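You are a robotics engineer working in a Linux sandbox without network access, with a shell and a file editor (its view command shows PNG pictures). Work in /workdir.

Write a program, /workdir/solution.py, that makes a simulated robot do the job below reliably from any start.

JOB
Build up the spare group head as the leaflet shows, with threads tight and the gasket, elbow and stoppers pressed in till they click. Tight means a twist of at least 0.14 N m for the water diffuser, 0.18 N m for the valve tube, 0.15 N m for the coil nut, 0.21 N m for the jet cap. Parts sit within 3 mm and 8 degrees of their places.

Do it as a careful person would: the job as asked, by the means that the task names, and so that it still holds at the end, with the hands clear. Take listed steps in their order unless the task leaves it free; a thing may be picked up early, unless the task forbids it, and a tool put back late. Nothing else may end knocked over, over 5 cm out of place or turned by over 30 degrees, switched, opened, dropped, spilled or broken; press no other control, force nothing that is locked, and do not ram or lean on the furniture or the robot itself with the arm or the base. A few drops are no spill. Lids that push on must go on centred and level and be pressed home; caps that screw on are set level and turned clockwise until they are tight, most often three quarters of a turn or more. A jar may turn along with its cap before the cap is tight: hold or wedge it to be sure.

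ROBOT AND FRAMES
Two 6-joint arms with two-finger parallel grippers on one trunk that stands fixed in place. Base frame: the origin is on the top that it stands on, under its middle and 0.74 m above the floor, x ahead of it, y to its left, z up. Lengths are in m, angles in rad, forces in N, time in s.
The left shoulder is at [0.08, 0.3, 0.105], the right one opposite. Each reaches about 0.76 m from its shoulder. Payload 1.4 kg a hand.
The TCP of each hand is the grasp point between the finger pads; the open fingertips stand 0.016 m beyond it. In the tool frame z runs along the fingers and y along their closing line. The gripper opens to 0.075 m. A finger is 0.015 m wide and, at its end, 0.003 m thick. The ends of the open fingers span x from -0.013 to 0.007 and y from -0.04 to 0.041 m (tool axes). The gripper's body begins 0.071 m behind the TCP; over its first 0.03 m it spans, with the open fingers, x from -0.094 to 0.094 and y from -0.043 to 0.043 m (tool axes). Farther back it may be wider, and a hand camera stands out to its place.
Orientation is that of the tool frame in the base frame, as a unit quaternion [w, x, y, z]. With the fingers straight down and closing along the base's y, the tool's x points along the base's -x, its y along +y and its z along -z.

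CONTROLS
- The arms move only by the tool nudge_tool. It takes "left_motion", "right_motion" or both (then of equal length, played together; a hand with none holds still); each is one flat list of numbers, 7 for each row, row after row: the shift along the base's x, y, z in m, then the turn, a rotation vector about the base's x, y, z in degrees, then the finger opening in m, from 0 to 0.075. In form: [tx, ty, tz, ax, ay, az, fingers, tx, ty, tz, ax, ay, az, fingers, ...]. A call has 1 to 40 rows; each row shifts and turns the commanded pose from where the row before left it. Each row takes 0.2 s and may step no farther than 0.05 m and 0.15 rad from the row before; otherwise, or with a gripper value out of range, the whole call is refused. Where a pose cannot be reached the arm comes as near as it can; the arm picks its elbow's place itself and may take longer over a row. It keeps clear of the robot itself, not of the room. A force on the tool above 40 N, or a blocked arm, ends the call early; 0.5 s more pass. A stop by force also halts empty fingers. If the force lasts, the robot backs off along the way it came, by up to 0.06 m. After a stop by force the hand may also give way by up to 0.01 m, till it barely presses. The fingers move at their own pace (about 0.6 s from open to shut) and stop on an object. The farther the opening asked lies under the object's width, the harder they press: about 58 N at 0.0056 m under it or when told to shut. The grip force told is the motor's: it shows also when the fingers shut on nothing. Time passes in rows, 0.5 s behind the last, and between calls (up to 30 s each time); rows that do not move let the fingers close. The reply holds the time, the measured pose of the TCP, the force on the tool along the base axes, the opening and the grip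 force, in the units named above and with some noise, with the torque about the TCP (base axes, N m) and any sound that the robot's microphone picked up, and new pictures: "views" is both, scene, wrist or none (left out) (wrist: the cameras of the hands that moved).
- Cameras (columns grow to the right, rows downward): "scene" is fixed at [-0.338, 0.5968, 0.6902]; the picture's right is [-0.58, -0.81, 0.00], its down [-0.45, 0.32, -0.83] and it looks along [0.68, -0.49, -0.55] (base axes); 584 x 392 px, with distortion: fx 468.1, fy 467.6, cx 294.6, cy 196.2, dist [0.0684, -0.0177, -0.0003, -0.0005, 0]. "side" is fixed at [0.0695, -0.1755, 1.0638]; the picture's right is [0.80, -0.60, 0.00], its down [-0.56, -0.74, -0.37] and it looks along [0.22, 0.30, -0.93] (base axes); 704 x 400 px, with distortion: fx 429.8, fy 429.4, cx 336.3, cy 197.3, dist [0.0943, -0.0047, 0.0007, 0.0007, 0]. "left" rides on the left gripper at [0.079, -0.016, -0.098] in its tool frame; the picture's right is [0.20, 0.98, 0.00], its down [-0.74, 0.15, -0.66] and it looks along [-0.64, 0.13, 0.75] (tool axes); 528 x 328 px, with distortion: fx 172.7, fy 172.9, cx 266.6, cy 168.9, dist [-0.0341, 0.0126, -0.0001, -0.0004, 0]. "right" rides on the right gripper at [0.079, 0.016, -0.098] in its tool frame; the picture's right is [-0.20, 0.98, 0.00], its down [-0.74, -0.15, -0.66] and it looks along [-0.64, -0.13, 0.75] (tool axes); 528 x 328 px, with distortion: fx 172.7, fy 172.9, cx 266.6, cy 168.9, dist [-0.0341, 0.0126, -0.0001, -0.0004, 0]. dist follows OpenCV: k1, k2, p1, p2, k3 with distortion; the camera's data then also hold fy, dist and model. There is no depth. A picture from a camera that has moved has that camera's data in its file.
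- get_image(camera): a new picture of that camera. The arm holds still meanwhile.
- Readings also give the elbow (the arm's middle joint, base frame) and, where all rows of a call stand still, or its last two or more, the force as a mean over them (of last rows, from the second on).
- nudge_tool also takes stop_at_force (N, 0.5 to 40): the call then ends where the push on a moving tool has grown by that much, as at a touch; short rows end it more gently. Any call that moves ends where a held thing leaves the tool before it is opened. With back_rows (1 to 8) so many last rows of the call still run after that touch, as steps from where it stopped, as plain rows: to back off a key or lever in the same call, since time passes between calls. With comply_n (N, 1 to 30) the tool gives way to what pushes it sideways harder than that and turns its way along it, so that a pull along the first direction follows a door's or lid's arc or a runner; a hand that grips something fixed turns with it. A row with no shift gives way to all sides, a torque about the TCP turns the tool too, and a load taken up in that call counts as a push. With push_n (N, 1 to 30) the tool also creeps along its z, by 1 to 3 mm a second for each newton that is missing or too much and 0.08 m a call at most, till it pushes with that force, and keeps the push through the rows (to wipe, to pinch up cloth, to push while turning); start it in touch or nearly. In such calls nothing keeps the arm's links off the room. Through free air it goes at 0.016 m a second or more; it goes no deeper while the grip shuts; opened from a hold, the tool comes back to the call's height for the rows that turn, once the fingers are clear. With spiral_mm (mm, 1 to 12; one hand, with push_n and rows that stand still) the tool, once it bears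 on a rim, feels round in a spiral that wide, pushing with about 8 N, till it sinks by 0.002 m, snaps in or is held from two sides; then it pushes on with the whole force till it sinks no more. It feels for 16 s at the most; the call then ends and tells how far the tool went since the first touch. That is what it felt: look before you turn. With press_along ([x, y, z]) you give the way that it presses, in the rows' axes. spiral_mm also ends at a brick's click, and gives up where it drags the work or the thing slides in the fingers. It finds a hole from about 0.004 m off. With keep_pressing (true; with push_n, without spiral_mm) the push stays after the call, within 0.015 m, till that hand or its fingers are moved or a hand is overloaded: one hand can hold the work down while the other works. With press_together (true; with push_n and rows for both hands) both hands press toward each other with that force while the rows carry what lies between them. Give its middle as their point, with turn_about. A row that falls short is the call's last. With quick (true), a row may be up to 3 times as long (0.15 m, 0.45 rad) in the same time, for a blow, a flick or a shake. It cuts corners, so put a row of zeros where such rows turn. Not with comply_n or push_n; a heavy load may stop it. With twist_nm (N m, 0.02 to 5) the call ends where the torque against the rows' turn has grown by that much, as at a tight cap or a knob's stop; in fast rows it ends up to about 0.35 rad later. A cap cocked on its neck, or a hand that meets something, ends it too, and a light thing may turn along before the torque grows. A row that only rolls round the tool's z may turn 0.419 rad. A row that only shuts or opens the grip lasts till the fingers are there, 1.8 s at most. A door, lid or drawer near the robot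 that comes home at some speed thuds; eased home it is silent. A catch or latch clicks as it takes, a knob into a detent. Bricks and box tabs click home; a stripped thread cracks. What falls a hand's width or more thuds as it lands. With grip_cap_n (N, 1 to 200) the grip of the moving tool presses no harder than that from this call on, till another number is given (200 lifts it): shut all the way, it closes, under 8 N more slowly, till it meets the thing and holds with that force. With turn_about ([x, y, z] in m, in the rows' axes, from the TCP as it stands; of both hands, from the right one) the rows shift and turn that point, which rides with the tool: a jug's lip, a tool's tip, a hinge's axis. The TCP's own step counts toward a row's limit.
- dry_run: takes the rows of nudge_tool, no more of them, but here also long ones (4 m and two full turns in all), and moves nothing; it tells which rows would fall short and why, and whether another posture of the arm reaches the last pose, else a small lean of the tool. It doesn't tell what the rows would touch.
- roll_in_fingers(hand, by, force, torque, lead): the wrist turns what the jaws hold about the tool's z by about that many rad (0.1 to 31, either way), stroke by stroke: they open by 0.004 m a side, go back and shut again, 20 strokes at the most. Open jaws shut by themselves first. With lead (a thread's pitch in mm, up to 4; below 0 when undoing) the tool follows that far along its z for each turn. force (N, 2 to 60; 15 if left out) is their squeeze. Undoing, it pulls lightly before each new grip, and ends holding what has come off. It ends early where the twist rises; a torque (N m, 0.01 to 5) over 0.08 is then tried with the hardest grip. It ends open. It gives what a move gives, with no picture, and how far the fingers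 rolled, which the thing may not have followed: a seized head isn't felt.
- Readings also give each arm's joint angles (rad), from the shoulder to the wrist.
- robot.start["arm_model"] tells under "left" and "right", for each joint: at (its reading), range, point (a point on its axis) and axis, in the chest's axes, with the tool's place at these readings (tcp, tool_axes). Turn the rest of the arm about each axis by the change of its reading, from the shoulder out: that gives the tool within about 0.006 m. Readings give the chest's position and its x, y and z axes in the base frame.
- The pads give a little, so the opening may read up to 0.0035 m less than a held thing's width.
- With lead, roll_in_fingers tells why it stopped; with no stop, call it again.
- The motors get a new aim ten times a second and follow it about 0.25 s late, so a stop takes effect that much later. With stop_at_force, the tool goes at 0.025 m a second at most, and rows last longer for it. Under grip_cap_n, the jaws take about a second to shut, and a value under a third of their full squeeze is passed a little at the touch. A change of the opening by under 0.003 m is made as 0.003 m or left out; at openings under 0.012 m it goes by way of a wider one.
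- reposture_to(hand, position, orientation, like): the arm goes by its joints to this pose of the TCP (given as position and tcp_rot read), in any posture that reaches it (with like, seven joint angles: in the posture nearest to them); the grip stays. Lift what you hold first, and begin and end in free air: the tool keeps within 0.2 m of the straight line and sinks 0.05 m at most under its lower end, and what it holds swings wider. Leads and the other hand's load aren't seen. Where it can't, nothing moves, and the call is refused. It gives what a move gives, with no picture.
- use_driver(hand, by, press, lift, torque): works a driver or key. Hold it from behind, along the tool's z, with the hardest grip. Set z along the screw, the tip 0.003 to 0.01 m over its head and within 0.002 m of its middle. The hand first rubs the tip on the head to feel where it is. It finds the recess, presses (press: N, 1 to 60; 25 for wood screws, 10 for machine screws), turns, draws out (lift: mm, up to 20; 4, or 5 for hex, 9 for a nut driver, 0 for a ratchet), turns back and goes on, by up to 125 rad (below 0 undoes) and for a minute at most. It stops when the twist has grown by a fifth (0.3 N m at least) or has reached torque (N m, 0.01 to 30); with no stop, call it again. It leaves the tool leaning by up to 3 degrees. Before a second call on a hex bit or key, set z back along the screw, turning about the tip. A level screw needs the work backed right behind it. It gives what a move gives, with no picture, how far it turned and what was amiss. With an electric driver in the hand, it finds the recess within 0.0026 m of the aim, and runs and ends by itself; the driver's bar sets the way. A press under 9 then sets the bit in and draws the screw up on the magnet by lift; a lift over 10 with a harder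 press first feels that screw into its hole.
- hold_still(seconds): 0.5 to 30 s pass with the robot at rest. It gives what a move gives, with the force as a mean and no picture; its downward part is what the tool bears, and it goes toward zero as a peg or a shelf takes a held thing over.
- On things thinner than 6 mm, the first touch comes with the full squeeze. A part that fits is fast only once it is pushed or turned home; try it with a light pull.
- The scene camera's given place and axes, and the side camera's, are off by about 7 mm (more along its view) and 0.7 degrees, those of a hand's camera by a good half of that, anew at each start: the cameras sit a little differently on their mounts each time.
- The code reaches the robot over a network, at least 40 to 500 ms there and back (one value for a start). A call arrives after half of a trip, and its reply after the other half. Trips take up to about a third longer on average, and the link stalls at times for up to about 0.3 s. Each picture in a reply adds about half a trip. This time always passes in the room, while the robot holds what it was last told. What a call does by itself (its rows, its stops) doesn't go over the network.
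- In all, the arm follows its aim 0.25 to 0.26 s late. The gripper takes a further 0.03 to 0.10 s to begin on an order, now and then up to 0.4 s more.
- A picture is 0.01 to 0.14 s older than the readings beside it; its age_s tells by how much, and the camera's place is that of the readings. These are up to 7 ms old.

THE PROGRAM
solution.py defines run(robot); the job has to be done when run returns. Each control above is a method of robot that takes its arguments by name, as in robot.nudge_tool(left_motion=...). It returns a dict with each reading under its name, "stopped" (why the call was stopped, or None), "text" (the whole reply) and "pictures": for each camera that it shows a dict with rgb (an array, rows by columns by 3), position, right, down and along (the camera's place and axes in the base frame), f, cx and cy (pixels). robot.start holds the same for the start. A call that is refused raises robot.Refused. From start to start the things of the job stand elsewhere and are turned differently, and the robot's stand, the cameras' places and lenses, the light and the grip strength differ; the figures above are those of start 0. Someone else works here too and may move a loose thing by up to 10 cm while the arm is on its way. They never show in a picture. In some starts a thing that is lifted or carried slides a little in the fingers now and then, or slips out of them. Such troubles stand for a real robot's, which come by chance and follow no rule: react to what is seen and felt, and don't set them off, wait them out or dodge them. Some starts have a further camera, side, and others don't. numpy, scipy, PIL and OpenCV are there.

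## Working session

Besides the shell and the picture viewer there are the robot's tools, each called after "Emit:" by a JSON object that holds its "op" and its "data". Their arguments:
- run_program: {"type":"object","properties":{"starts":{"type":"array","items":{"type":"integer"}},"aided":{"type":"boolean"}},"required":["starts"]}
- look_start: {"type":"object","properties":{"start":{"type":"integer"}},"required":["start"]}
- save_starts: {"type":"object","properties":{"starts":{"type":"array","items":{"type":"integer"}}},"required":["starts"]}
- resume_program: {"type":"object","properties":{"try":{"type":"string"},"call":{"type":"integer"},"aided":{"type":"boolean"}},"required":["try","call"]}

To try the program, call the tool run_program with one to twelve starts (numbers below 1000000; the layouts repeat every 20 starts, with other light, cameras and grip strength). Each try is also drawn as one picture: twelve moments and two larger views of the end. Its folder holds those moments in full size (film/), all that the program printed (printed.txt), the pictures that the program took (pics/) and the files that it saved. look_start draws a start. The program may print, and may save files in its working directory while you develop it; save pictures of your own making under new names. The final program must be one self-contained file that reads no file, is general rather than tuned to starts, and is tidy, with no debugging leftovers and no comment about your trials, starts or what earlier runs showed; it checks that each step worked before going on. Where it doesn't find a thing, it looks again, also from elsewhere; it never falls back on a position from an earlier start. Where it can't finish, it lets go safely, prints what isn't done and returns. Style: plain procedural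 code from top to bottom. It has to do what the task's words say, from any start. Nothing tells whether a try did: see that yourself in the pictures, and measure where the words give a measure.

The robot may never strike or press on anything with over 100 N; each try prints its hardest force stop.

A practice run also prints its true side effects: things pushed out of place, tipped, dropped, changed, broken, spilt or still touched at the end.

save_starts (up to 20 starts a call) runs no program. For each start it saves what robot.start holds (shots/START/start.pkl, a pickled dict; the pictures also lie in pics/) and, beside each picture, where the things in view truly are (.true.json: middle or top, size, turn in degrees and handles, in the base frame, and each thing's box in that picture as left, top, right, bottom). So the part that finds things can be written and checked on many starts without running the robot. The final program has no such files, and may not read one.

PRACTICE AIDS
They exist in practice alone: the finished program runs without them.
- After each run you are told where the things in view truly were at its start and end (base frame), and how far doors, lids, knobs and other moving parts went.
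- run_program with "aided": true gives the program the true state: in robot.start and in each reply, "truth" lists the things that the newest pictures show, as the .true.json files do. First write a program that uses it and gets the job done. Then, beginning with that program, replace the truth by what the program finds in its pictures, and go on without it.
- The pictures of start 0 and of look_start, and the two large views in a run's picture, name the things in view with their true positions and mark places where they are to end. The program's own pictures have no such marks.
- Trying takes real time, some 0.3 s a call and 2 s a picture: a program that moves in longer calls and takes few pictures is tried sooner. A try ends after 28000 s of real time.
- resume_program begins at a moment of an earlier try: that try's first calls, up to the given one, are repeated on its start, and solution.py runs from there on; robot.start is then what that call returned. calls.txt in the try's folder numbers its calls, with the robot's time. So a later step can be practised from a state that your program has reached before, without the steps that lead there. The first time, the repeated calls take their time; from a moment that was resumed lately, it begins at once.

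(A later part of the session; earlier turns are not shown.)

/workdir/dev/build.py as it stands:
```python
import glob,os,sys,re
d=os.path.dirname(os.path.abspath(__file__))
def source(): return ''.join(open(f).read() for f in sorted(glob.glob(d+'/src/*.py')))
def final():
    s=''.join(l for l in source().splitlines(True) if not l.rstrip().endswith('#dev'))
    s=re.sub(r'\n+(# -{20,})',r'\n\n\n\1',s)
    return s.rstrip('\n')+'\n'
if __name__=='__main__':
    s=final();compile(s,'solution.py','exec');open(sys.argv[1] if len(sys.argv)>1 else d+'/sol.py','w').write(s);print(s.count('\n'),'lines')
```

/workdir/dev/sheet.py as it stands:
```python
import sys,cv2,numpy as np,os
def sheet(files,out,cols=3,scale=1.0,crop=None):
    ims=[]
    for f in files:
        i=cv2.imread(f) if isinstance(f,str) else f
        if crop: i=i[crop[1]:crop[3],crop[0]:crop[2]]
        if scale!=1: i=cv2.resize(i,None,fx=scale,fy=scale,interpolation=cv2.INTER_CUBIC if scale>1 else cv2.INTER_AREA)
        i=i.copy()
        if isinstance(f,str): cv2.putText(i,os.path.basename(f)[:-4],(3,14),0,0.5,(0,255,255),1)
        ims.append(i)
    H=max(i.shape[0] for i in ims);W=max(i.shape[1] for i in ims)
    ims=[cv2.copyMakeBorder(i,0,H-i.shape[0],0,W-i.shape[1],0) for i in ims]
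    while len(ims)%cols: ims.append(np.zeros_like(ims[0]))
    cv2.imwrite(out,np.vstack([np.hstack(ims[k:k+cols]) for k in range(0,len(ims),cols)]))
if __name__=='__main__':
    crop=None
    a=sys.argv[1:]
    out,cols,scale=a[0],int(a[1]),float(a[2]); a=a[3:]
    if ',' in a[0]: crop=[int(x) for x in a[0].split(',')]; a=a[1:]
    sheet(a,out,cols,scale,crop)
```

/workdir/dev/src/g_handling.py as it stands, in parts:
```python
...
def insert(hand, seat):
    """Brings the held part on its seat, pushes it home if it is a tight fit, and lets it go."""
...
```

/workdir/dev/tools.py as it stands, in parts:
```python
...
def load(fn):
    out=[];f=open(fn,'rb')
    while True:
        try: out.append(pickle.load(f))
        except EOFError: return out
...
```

View /tmp/z.png

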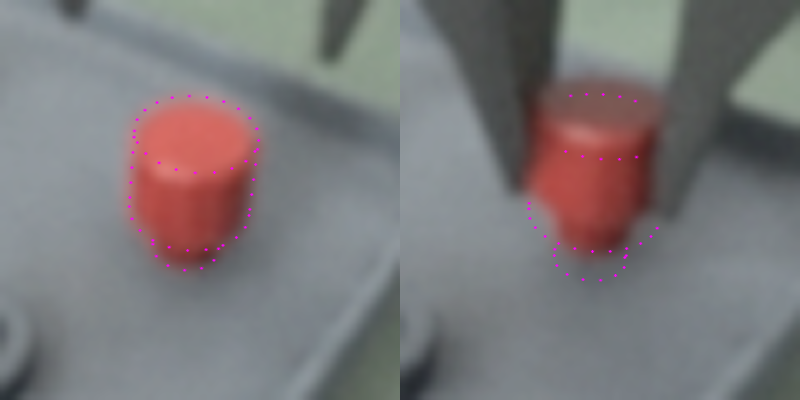

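```bash
cd /workdir; cat > dev/t63.py <<'E'
import sys; sys.path.insert(0,'/workdir/dev')
from tools import *
import re
for d in sorted(glob.glob('/workdir/runs/%s_*'%sys.argv[1])):
    txt=open(d+'/notes.txt').read();log={e[0]:e for e in load(d+'/log.pkl')};out=[]
    for n in map(int,re.findall(r'gripped (\d+)',txt)):
        h='left' if 'left_motion' in log[n][2] else 'right'
        if h+'_position' not in log[n-1][3]: continue
        a,b=[1000*np.array(log[k][3][h+'_position']) for k in(n-1,n)];r=norm(b[:2]-[60,300 if h=='left' else -300])
        out.append('%.0f:%.1f/%.1f'%(r,norm((b-a)[:2]),(b-a)[2]))
    print(d[-7:],*out)
E
python dev/t63.py 053; python dev/t63.py 052
```

```text
start61 212:0.3/0.2 199:0.7/-1.0 262:0.4/0.3 289:0.5/-1.0 190:0.4/-0.1 299:0.4/0.0 250:0.3/0.2 247:1.4/-1.4 187:0.6/-1.5 282:0.4/-2.5 258:0.8/-0.2 303:0.2/0.3 203:0.2/-0.1 254:0.4/0.3 302:0.4/-0.2 175:0.5/0.3 315:1.8/1.1
start65 168:0.4/-0.1 147:0.5/0.6 204:1.2/-1.4 248:0.1/0.8 209:0.3/-0.3 248:0.7/-1.1 184:0.9/-0.6 138:0.3/0.1 197:1.1/-0.5 219:0.2/-0.1 260:0.5/-0.1 236:0.6/0.0 159:0.3/-0.4 208:0.1/0.0 253:0.3/-0.2 245:0.4/0.4 197:1.0/0.1
start66 170:0.3/0.0 149:1.0/-1.3 207:0.1/0.0 179:0.2/0.0 223:0.0/-1.1 249:0.2/0.3 198:0.4/0.0 139:0.3/0.0 207:0.8/-0.8 219:0.4/0.0 260:0.6/-0.9 259:0.5/0.5 268:0.6/0.3 460:0.9/-1.4 159:0.5/0.5 208:0.4/0.0 254:1.1/0.4 167:0.1/-0.2 276:0.3/0.2
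start67 190:0.3/-0.3 214:0.2/-0.1 273:1.2/-0.1 233:0.9/0.4 274:0.5/1.1 301:1.6/0.8 291:0.4/0.3 183:0.7/0.0 286:1.5/0.8 242:0.7/0.9 298:0.8/0.0 226:0.6/0.0 311:1.4/-0.1 271:0.3/-0.1 316:0.2/0.0 206:0.2/-0.3 214:0.6/-0.6
start68 194:0.4/0.2 268:1.0/-1.4 318:0.9/-1.0 226:1.1/0.0 260:1.0/-0.9 520:1.0/0.2 304:0.9/0.0 214:1.1/0.5 329:0.2/-0.1 245:0.9/-1.0 306:0.1/-0.2 415:0.2/-0.7 440:0.3/-1.0 470:0.6/-0.4 285:0.4/-0.1 215:0.5/-0.3
start69 193:0.5/-0.3 269:1.1/1.0 316:0.7/-0.9 513:0.9/2.2 521:0.8/0.3 515:0.2/-1.6 474:0.7/0.6 212:0.4/-0.1 361:1.7/-2.6 246:0.6/-1.7 309:0.6/0.4 175:0.7/0.1 409:0.5/0.7 436:0.5/0.3 374:0.2/0.0 548:1.1/3.1 307:0.3/-0.2 361:0.1/0.0
start70 196:0.3/0.1 209:0.9/-1.0 272:1.3/-1.0 274:0.1/1.1 232:0.7/-1.1 306:0.3/0.2 174:0.9/-0.3 184:0.0/-0.1 226:0.3/0.6 250:0.5/0.5 301:1.2/-0.6 228:0.8/-0.6 275:0.4/-0.1 318:0.2/0.2 245:0.2/-0.1 243:0.9/0.8
start71 185:0.5/-0.1 236:0.4/-0.5 292:1.0/0.4 234:0.5/-0.6 177:0.9/0.8 317:0.5/0.0 257:0.0/-0.2 192:0.7/1.2 307:0.4/1.1 241:0.8/-1.6 299:0.2/-0.6 453:1.0/-0.4 478:0.3/0.7 341:0.4/1.0 272:0.4/-0.6 239:0.1/0.0
start44 191:0.5/0.6 265:1.0/-0.5 311:0.9/2.7 312:0.5/1.3 246:1.2/0.6 178:0.8/1.1 514:0.7/1.6 304:0.5/0.9 211:0.4/0.1 238:0.4/1.0 247:0.5/-0.1 308:0.3/0.0 403:1.5/-1.5 431:0.6/1.5 370:0.1/0.7 570:0.4/0.2 241:0.6/-0.3
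start47 190:0.1/0.0 214:0.5/0.7 274:0.2/-0.5
start56 192:1.1/0.8 216:0.4/0.1 277:0.9/0.6 316:1.0/-0.8 184:5.6/0.0 177:4.2/0.0 204:0.4/0.5 303:0.6/1.1 305:0.6/1.6 279:0.4/-0.5 182:0.2/0.1 238:0.2/0.0 245:0.1/0.7 300:0.9/-0.9 227:0.6/-1.0 274:0.9/-1.0 548:0.2/0.0 190:0.4/-0.1 220:0.6/0.0
start57 231:0.9/-1.7 191:0.2/-0.1 250:0.1/0.0 284:0.1/-1.2 226:0.8/0.1 300:0.6/-0.2 348:0.4/0.0 349:0.6/0.3 231:0.1/-0.1 223:0.4/-0.2 202:0.4/0.3 306:0.2/0.0 279:0.3/0.0 280:0.9/0.4 319:0.1/0.1 309:0.9/0.0 188:1.3/0.7 242:0.2/0.3 290:0.2/0.4 254:0.1/0.0 296:0.7/0.3
start59 188:1.5/-0.1 229:0.5/-0.4 242:1.4/-1.6 173:2.4/-0.2 240:0.4/0.4 319:0.7/0.9 224:0.3/0.4 190:1.2/0.5 284:0.7/-0.8 246:0.4/-0.1 299:0.4/0.6 470:0.9/2.0 489:0.6/2.8 513:0.2/-0.5 208:0.5/0.3 267:0.7/1.3
start60 185:0.4/0.0 237:0.1/0.5 293:0.3/-0.1 257:1.0/0.1 257:1.1/-1.6 323:0.7/-1.8 317:0.1/0.1 193:0.2/0.0 316:1.0/-0.8 243:0.1/-0.8 299:1.2/-1.1 455:0.3/-0.3 478:0.6/-0.5 507:0.6/1.1 195:0.3/0.3 220:0.3/0.1
start62 192:0.9/-0.6 200:0.1/0.2 267:0.8/0.8 223:0.5/-0.9 249:0.3/0.4 301:0.2/1.3 190:0.6/0.2 178:0.5/0.4 289:0.6/0.1 243:0.4/-0.5 301:0.2/-0.2 497:0.8/-1.4 273:0.6/-0.2 317:0.1/-0.4 281:0.5/0.2 180:0.3/-0.6 246:0.5/-0.4
start63 192:0.5/-0.5 212:0.1/0.0 269:0.6/-0.4 297:0.9/0.1 254:1.3/-1.3 307:0.3/0.2 449:0.4/-0.3 212:0.7/-0.1 184:0.5/0.3 295:1.5/-0.5 248:0.1/0.8 299:0.2/-0.1 231:0.1/0.1 275:0.9/-0.3 555:1.3/0.4 193:0.4/0.3 227:0.5/0.0 494:0.1/-0.1 500:0.4/-0.1 522:0.3/0.0 241:0.3/0.4 305:6.5/0.1 541:0.0/-0.1 542:0.3/-1.0 310:6.6/0.3 316:4.9/-0.1 222:2.2/-0.9
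```

```bash
cd /workdir/runs; for d in 049_* 052_* 053_*; do echo "$d grip $(grep gripped $d/notes.txt | tail -1 | awk '{print $4}') : $(awk '/^STEP/{s=$2} /heard: snap/{g=1;next} g&&/push/{if(s=="red"||s=="drain"){match($0,/\] \[[^]]*\]/);print s,substr($0,RSTART+2,RLENGTH-2)};g=0}' $d/notes.txt | tr '\n' ' ' | tr -s ' ')"; done;  awk "/STEP valve seal/{f=1;print;next} /^STEP/{f=0} f" 053_start68/notes.txt | grep -vE "  low [0-9]|^   obs|^    end|  hue|  insp" | cut -c1-170 | head -30
```

```text
049_start36 grip 55.5 : drain [ 4.4 9.2 20.7] red [-1.1 -1.1 10.9] red [ 0.3 -0.1 10.9] 
049_start37 grip 25.2 : 
049_start39 grip 50.8 : drain [-0.1 4. 21.8] red [-0.5 -0.1 16.9] red [-0.8 -4. 16.5] 
049_start42 grip 33.7 : 
049_start43 grip 57.8 : drain [-0.9 4.2 20.4] red [ 2.7 -19. 18.3] red [-2.1 0.7 14.8] 
049_start45 grip 54.7 : drain [-0.9 -1.4 16. ] red [-1.4 -1.7 15.5] red [-4.6 1.3 17.3] 
049_start49 grip 49.6 : drain [ 1.3 -2.7 16.3] red [ -5.7 -11.9 21.2] red [-4.5 2. 11.3] 
052_start44 grip 55.1 : drain [-2.6 -4.1 15.2] red [-12.2 5.1 22. ] red [-7.3 -8.6 20.4] 
052_start47 grip 12.8 : 
052_start56 grip 54.6 : drain [ 3.2 9.8 21.9] red [-0.4 -0.6 11.8] red [-2. -4.4 19.4] 
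052_start57 grip 52.9 : drain [-1.5 -4.8 20.3] red [-1.4 -0.3 18.6] red [-2.2 -0.4 12.1] 
052_start59 grip 51.4 : drain [-2.9 2.4 19.5] red [-1.7 -2.3 11.1] red [-2. -5.1 17.6] 
052_start60 grip 58.0 : drain [-2.9 3.2 19.5] red [ 0.3 0.3 14. ] red [-0.2 -0.8 16. ] 
052_start62 grip 56.0 : drain [-0.6 1.8 18.8] red [-4.7 -5.3 16.3] red [-2.3 -3.1 16.5] 
052_start63 grip 58.0 : drain [-0.9 5.1 20.3] red [-0.5 0.1 20.8] red [11.8 6.9 20.7] 
053_start61 grip 59.8 : drain [-3.1 -3.4 20. ] red [-2. 2. 10.2] red [-2.1 0.5 10.4] 
053_start65 grip 55.5 : drain [-0.4 -2.9 17.2] red [-1.4 0.3 19.8] red [-2.1 1.6 9.9] 
053_start66 grip 57.9 : drain [-1.8 -2.3 15.4] red [-5.2 0.6 17.1] 
053_start67 grip 59.0 : drain [-1.6 -1. 19.1] red [ 0.7 0.4 15.4] red [ 0.1 1.2 18.4] 
053_start68 grip 59.5 : drain [-1.1 0.9 21.6] red [-3.5 -3.3 14.4] red [-1.5 -1.9 10.6] 
053_start69 grip 50.1 : drain [-1.4 -4.6 17.3] 
053_start70 grip 55.7 : drain [-0.7 -2.6 18.8] red [-1.8 -1.1 16.2] red [-1.1 -1.7 21.5] 
053_start71 grip 51.2 : drain [-2.3 -3.9 20.7] red [-2.1 -4.4 11.3] red [-2.6 -3.9 18.7] 
STEP valve seal 343 clock 746.7 01:45:42
 plan 343 left cost 1.0 lean 0 direct
TROUBLE 343 there is no clear way for the right arm <-267.9 21.4 z18-21 y-23 t0>
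 plan 346 left cost 1.0 lean 0 direct
  pick m0.69 n101 err [-2.4  3.7 -0.2] yaw 90 tilt 0.0/0
  gripped 357 26.9 60.1 [ 0.9 -0.7  0.7]
  low m0.50 n92 err [-2.5  3.  -0.1] yaw 90 tilt 0.3/0
  held [-0.5 -0. ]:0.40 m0.39 n92 err [-2.4  4.2 -0.2] yaw 90 tilt 0.5/0
  held [-0.5  0. ]:0.48 m0.47 n92 err [ 0.4  1.  -1.1] yaw 90 tilt 0.1/1
  held [-0.5  0. ]:0.51 m0.50 n92 err [ 0.9  1.  -1. ] yaw 90 tilt 0.4/1
  over 365 <7.2 -0.9 z59-63 y-150 t1>
  held up 369 [0.8 0.1 5.9] lag 5.3 <8.5 -0.4 z55-59 y-150 t1>
  held up 370 [ 0.5 -0.7  4.9] lag 4.3 <8.5 -0.4 z54-58 y-150 t1>
  held up 372 [ 0.8 -0.2  4.7] lag 6.6 <8.5 -0.4 z54-57 y-150 t1>
  held up 373 [0.5 0.  4.2] lag 6.0 <8.5 -0.4 z53-57 y-150 t1>
  held up 374 [ 0.1 -0.5  3.5] lag 5.3 <8.5 -0.4 z52-56 y-150 t2>
  push 375 [0.4 0.5 3.2] [-0.3 -0.6  7.3] <8.5 -0.4 z52-56 y-150 t2>
  push 376 [0.3 0.2 2.7] [-0.7 -0.6  8.2] <8.5 -0.4 z52-56 y-150 t2>
  push 377 [0.5 0.4 2.2] [-2.   1.4 11.6] <8.5 -0.4 z52-56 y-150 t2>
  push 378 [0.6 0.4 1.7] [-0.7 -0.9 14.9] <8.5 -0.4 z52-56 y-150 t2>
  push 379 [ 0.3  0.2 -1.4] [-2.  -0.6 14.9] <8.5 -0.4 z49-53 y-150 t2>
  tilts [ 0.32  0.29  0.23  0.18  0.32  0.37  0.48  0.51  0.34  0.25  0.2   0.15  0.08 -0.1  -0.12] <8.5 -0.4 z49-53 y-150 t2>
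  open 382 7.8 <8.5 -0.4 z49-53 y-150 t2>
  centre 389 0 27.5 <8.5 -0.4 z49-53 y-150 t1>
  centre 393 90 27.5 <8.5 -0.4 z49-53 y-150 t1>
  centred <8.5 -0.4 z49-53 y-150 t1>
  push 401 [ 1.9 -1.3 11. ] [ 0.1 -0.7 -0.3] <8.5 -0.4 z49-53 y-150 t1>
  push 402 [-0.6  0.1  5.5] [-1.3  1.4 -0.6] <8.5 -0.4 z49-53 y-150 t1>
  push 403 [ 1.1 -1.   3.1] [ 1.2 -0.3  3.9] <8.5 -0.4 z49-53 y-150 t1>
  push 404 [ 1.1 -0.7  3. ] [-0.5 -0.1  5.3] <8.5 -0.4 z49-53 y-150 t1>
```

```bash
cd /workdir; ls dev dev/src; wc -l dev/src/*; cat solution.py
```

```text
dev:
__pycache__
ba.py
ba3.pkl
bigba.py
both.sh
build.py
cal.py
crops.py
devlib.py
ed.py
fing.pkl
fing.py
fing2.py
kin.py
lg.py
m1.py
m2.pkl
m2.py
m3.py
m4.py
m5.pkl
m5.py
n.sh
s.sh
sheet.py
sol.py
sol_048.py
sol_dev.py
sol_v1.py
src
src_old1
src_old2
src_old3
src_old4
src_old5
src_old6
src_old7
src_old8
src_old9
t1.py
t10.py
t11.py
t12.py
t13.py
t14.py
t15.py
t16.py
t17.py
t18.py
t19.py
t2.py
t20.py
t21.py
t22.py
t23.py
t24.py
t25.py
t26.py
t27.py
t28.py
t29.py
t3.py
t30.py
t31.py
t32.py
t33.py
t34.py
t35.py
t36.py
t37.py
t38.py
t39.py
t4.py
t40.py
t41.py
t42.py
t43.py
t44.py
t45.py
t46.py
t47.py
t48.py
t49.py
t5.py
t50.py
t51.py
t52.py
t53.py
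t54.py
t55.py
t56.py
t57.py
t58.py
t59.py
t6.py
t60.py
t61.py
t62.py
t63.py
t7.py
t8.py
t9.py
tools.py
tr.sh
vis.py

dev/src:
a_geometry.py
b_things.py
c_arms.py
d_pictures.py
e_room.py
f_survey.py
f_tracing.py
g_handling.py
h_job.py
   192 dev/src/a_geometry.py
    91 dev/src/b_things.py
   283 dev/src/c_arms.py
   295 dev/src/d_pictures.py
   186 dev/src/e_room.py
   173 dev/src/f_survey.py
   290 dev/src/f_tracing.py
   570 dev/src/g_handling.py
   133 dev/src/h_job.py
  2213 total
import sys; sys.path.insert(0,'/workdir/dev')
import tools
def run(robot): tools.dev_run(robot)
```

```bash
cd /workdir; cat dev/src/h_job.py
```

```text
# ---------------------------------------------------------------- the job

def fetch(part):
    """Finds the part and takes it with a hand that can fit it, by way of the table if need be."""
    for _ in range(6):
        if part.pose is None:
            look_for(part)
        part.last = middle_of(part)
        plan = None if upturned(part) else plan_carry(part, seats(part), approach_of(part.how) + 8)
        direct = plan is not None and plan.cost < 45
        if not direct:
            plan = plan_relay(part)
        note(" plan", job.robot.n, plan.hand.name, "cost %.1f lean %.0f" % (plan.cost, 180 - tilt_of(plan.hold)), "direct" if direct else plan.target[:3, 3])  #dev
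        if pick_up(plan.hand, part, plan.hold):
            if direct:
                return plan.hand, inv(body_pose("head")) @ plan.target
            put_down(plan.hand, plan.target)
    raise Trouble("the %s could not be fetched" % part.name)


def add_to_head(part):
    """Makes a fitted part a piece of the head's shape."""
    how = part.how
    for solid in SHAPES[part.name]:
        points = moved(how.seat, rim_points(solid))
        low, high = points.min(0), points.max(0)
        if how.keyed:
            job.added.append(box(low[0], high[0], low[1], high[1], low[2], high[2], "", solid.hole))
        else:
            edges = solid.edges.replace("b", "") if solid.corners is None else ""
            job.added.append(disc(solid.radius, low[2], high[2], edges, solid.hole, *how.seat[:2, 3]))
    job.parts = [other for other in job.parts if other is not part]


def back_off(hand, part):
    """Stops pushing, opens the fingers unless they hold the part, and lifts the hand."""
    for _ in range(3):
        try:
            move(hand, where(hand), pace=6, rest=4)
            if hand.held is not None and opening(hand) < part.how.width - 5:
                part.last, hand.held = where(hand)[:3, 3], None
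            if hand.held is None:
                play(hand, [], min(75, max(opening(hand), part.how.width) + 8), rest=3)
            return withdraw(hand, np.clip(200 - where(hand)[2, 3], 0, 25))
        except (Trouble, job.robot.Refused):
            continue


def back_off_both(part):
    for hand in job.hands:
        if not parked(hand) or hand.held is not None:
            back_off(hand, part)


def recover(part):
    """Gets the hands clear after a step that went wrong, and notes whether the part has been lost."""
    back_off_both(part)
    if part.misses > 1:
        part.misses, part.placed, part.pose = 0, False, None
    if job.head_lost:
        job.head_lost = False
        find_again("head")


def fit_part(part):
    """One step of the leaflet. After a mishap it goes on from wherever the part then is."""
    how, hand, seat, refused = part.how, None, None, 0
    for attempt in range(8):
        try:
            if attempt:
                recover(part)
            if hand is not None and hand.held is not None and (seat is None or refused > 1 or part.askew):
                set_aside(hand)
            if part.placed and attempt and not part.clicked:
                inspect(part, [])
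            if not part.placed:
                if hand is None or hand.held is None:
                    hand, seat, refused = None, None, 0
                    hand, seat = fetch(part)
                refused += 1
                insert(hand, seat)
            if how.collar:
                hand = centre(part)
            if how.press is not None and not part.clicked:
                hand = press(part)
            if how.torque:
                screw(part)
            elif not part.clicked:
                inspect(part, [new_view(hand, withdraw(hand, 30, rest=2, views="wrist"))])
            return add_to_head(part)
        except (Trouble, job.robot.Refused) as trouble:
            note("TROUBLE", job.robot.n, trouble, true_local(part.name))  #dev
            hand = next((one for one in job.hands if one.held is not None), hand)
            reason = trouble
    back_off_both(part)
    raise Trouble(reason)


def start_job(robot):
    job.robot, job.reply, job.clicks, job.added, job.head_lost = robot, dict(robot.start), 0, [], False
    start_calibration()
    job.hands = [new_hand("left", 0), new_hand("right", 1)]
    job.parts = [SimpleNamespace(name=how.name, how=how, pose=None, last=MIDDLE, seen_closely=False, handled=False,
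                                 deeper=0, askew=False, placed=False, turned=0, misses=0, clicked=False, votes=None)
                 for how in LEAFLET]


def finish():
    """Puts down what a hand still holds and takes both hands away from the work."""
    for hand in job.hands:
        if hand.held is not None:
            set_aside(hand)
    for hand in job.hands:
        park(hand)


def run(robot):
    start_job(robot)
    try:
        survey()
        for part in list(job.parts):
            STEP(part)  #dev
            fit_part(part)
            DONE(part)  #dev
        print("The group head is built up.")
    except (Trouble, robot.Refused) as trouble:
        print("Stopped because %s. Not fitted: %s." % (trouble, ", ".join(part.name for part in job.parts)))
    try:
        finish()
    except (Trouble, robot.Refused) as trouble:
        print("The hands could not be put away: %s." % trouble)
```

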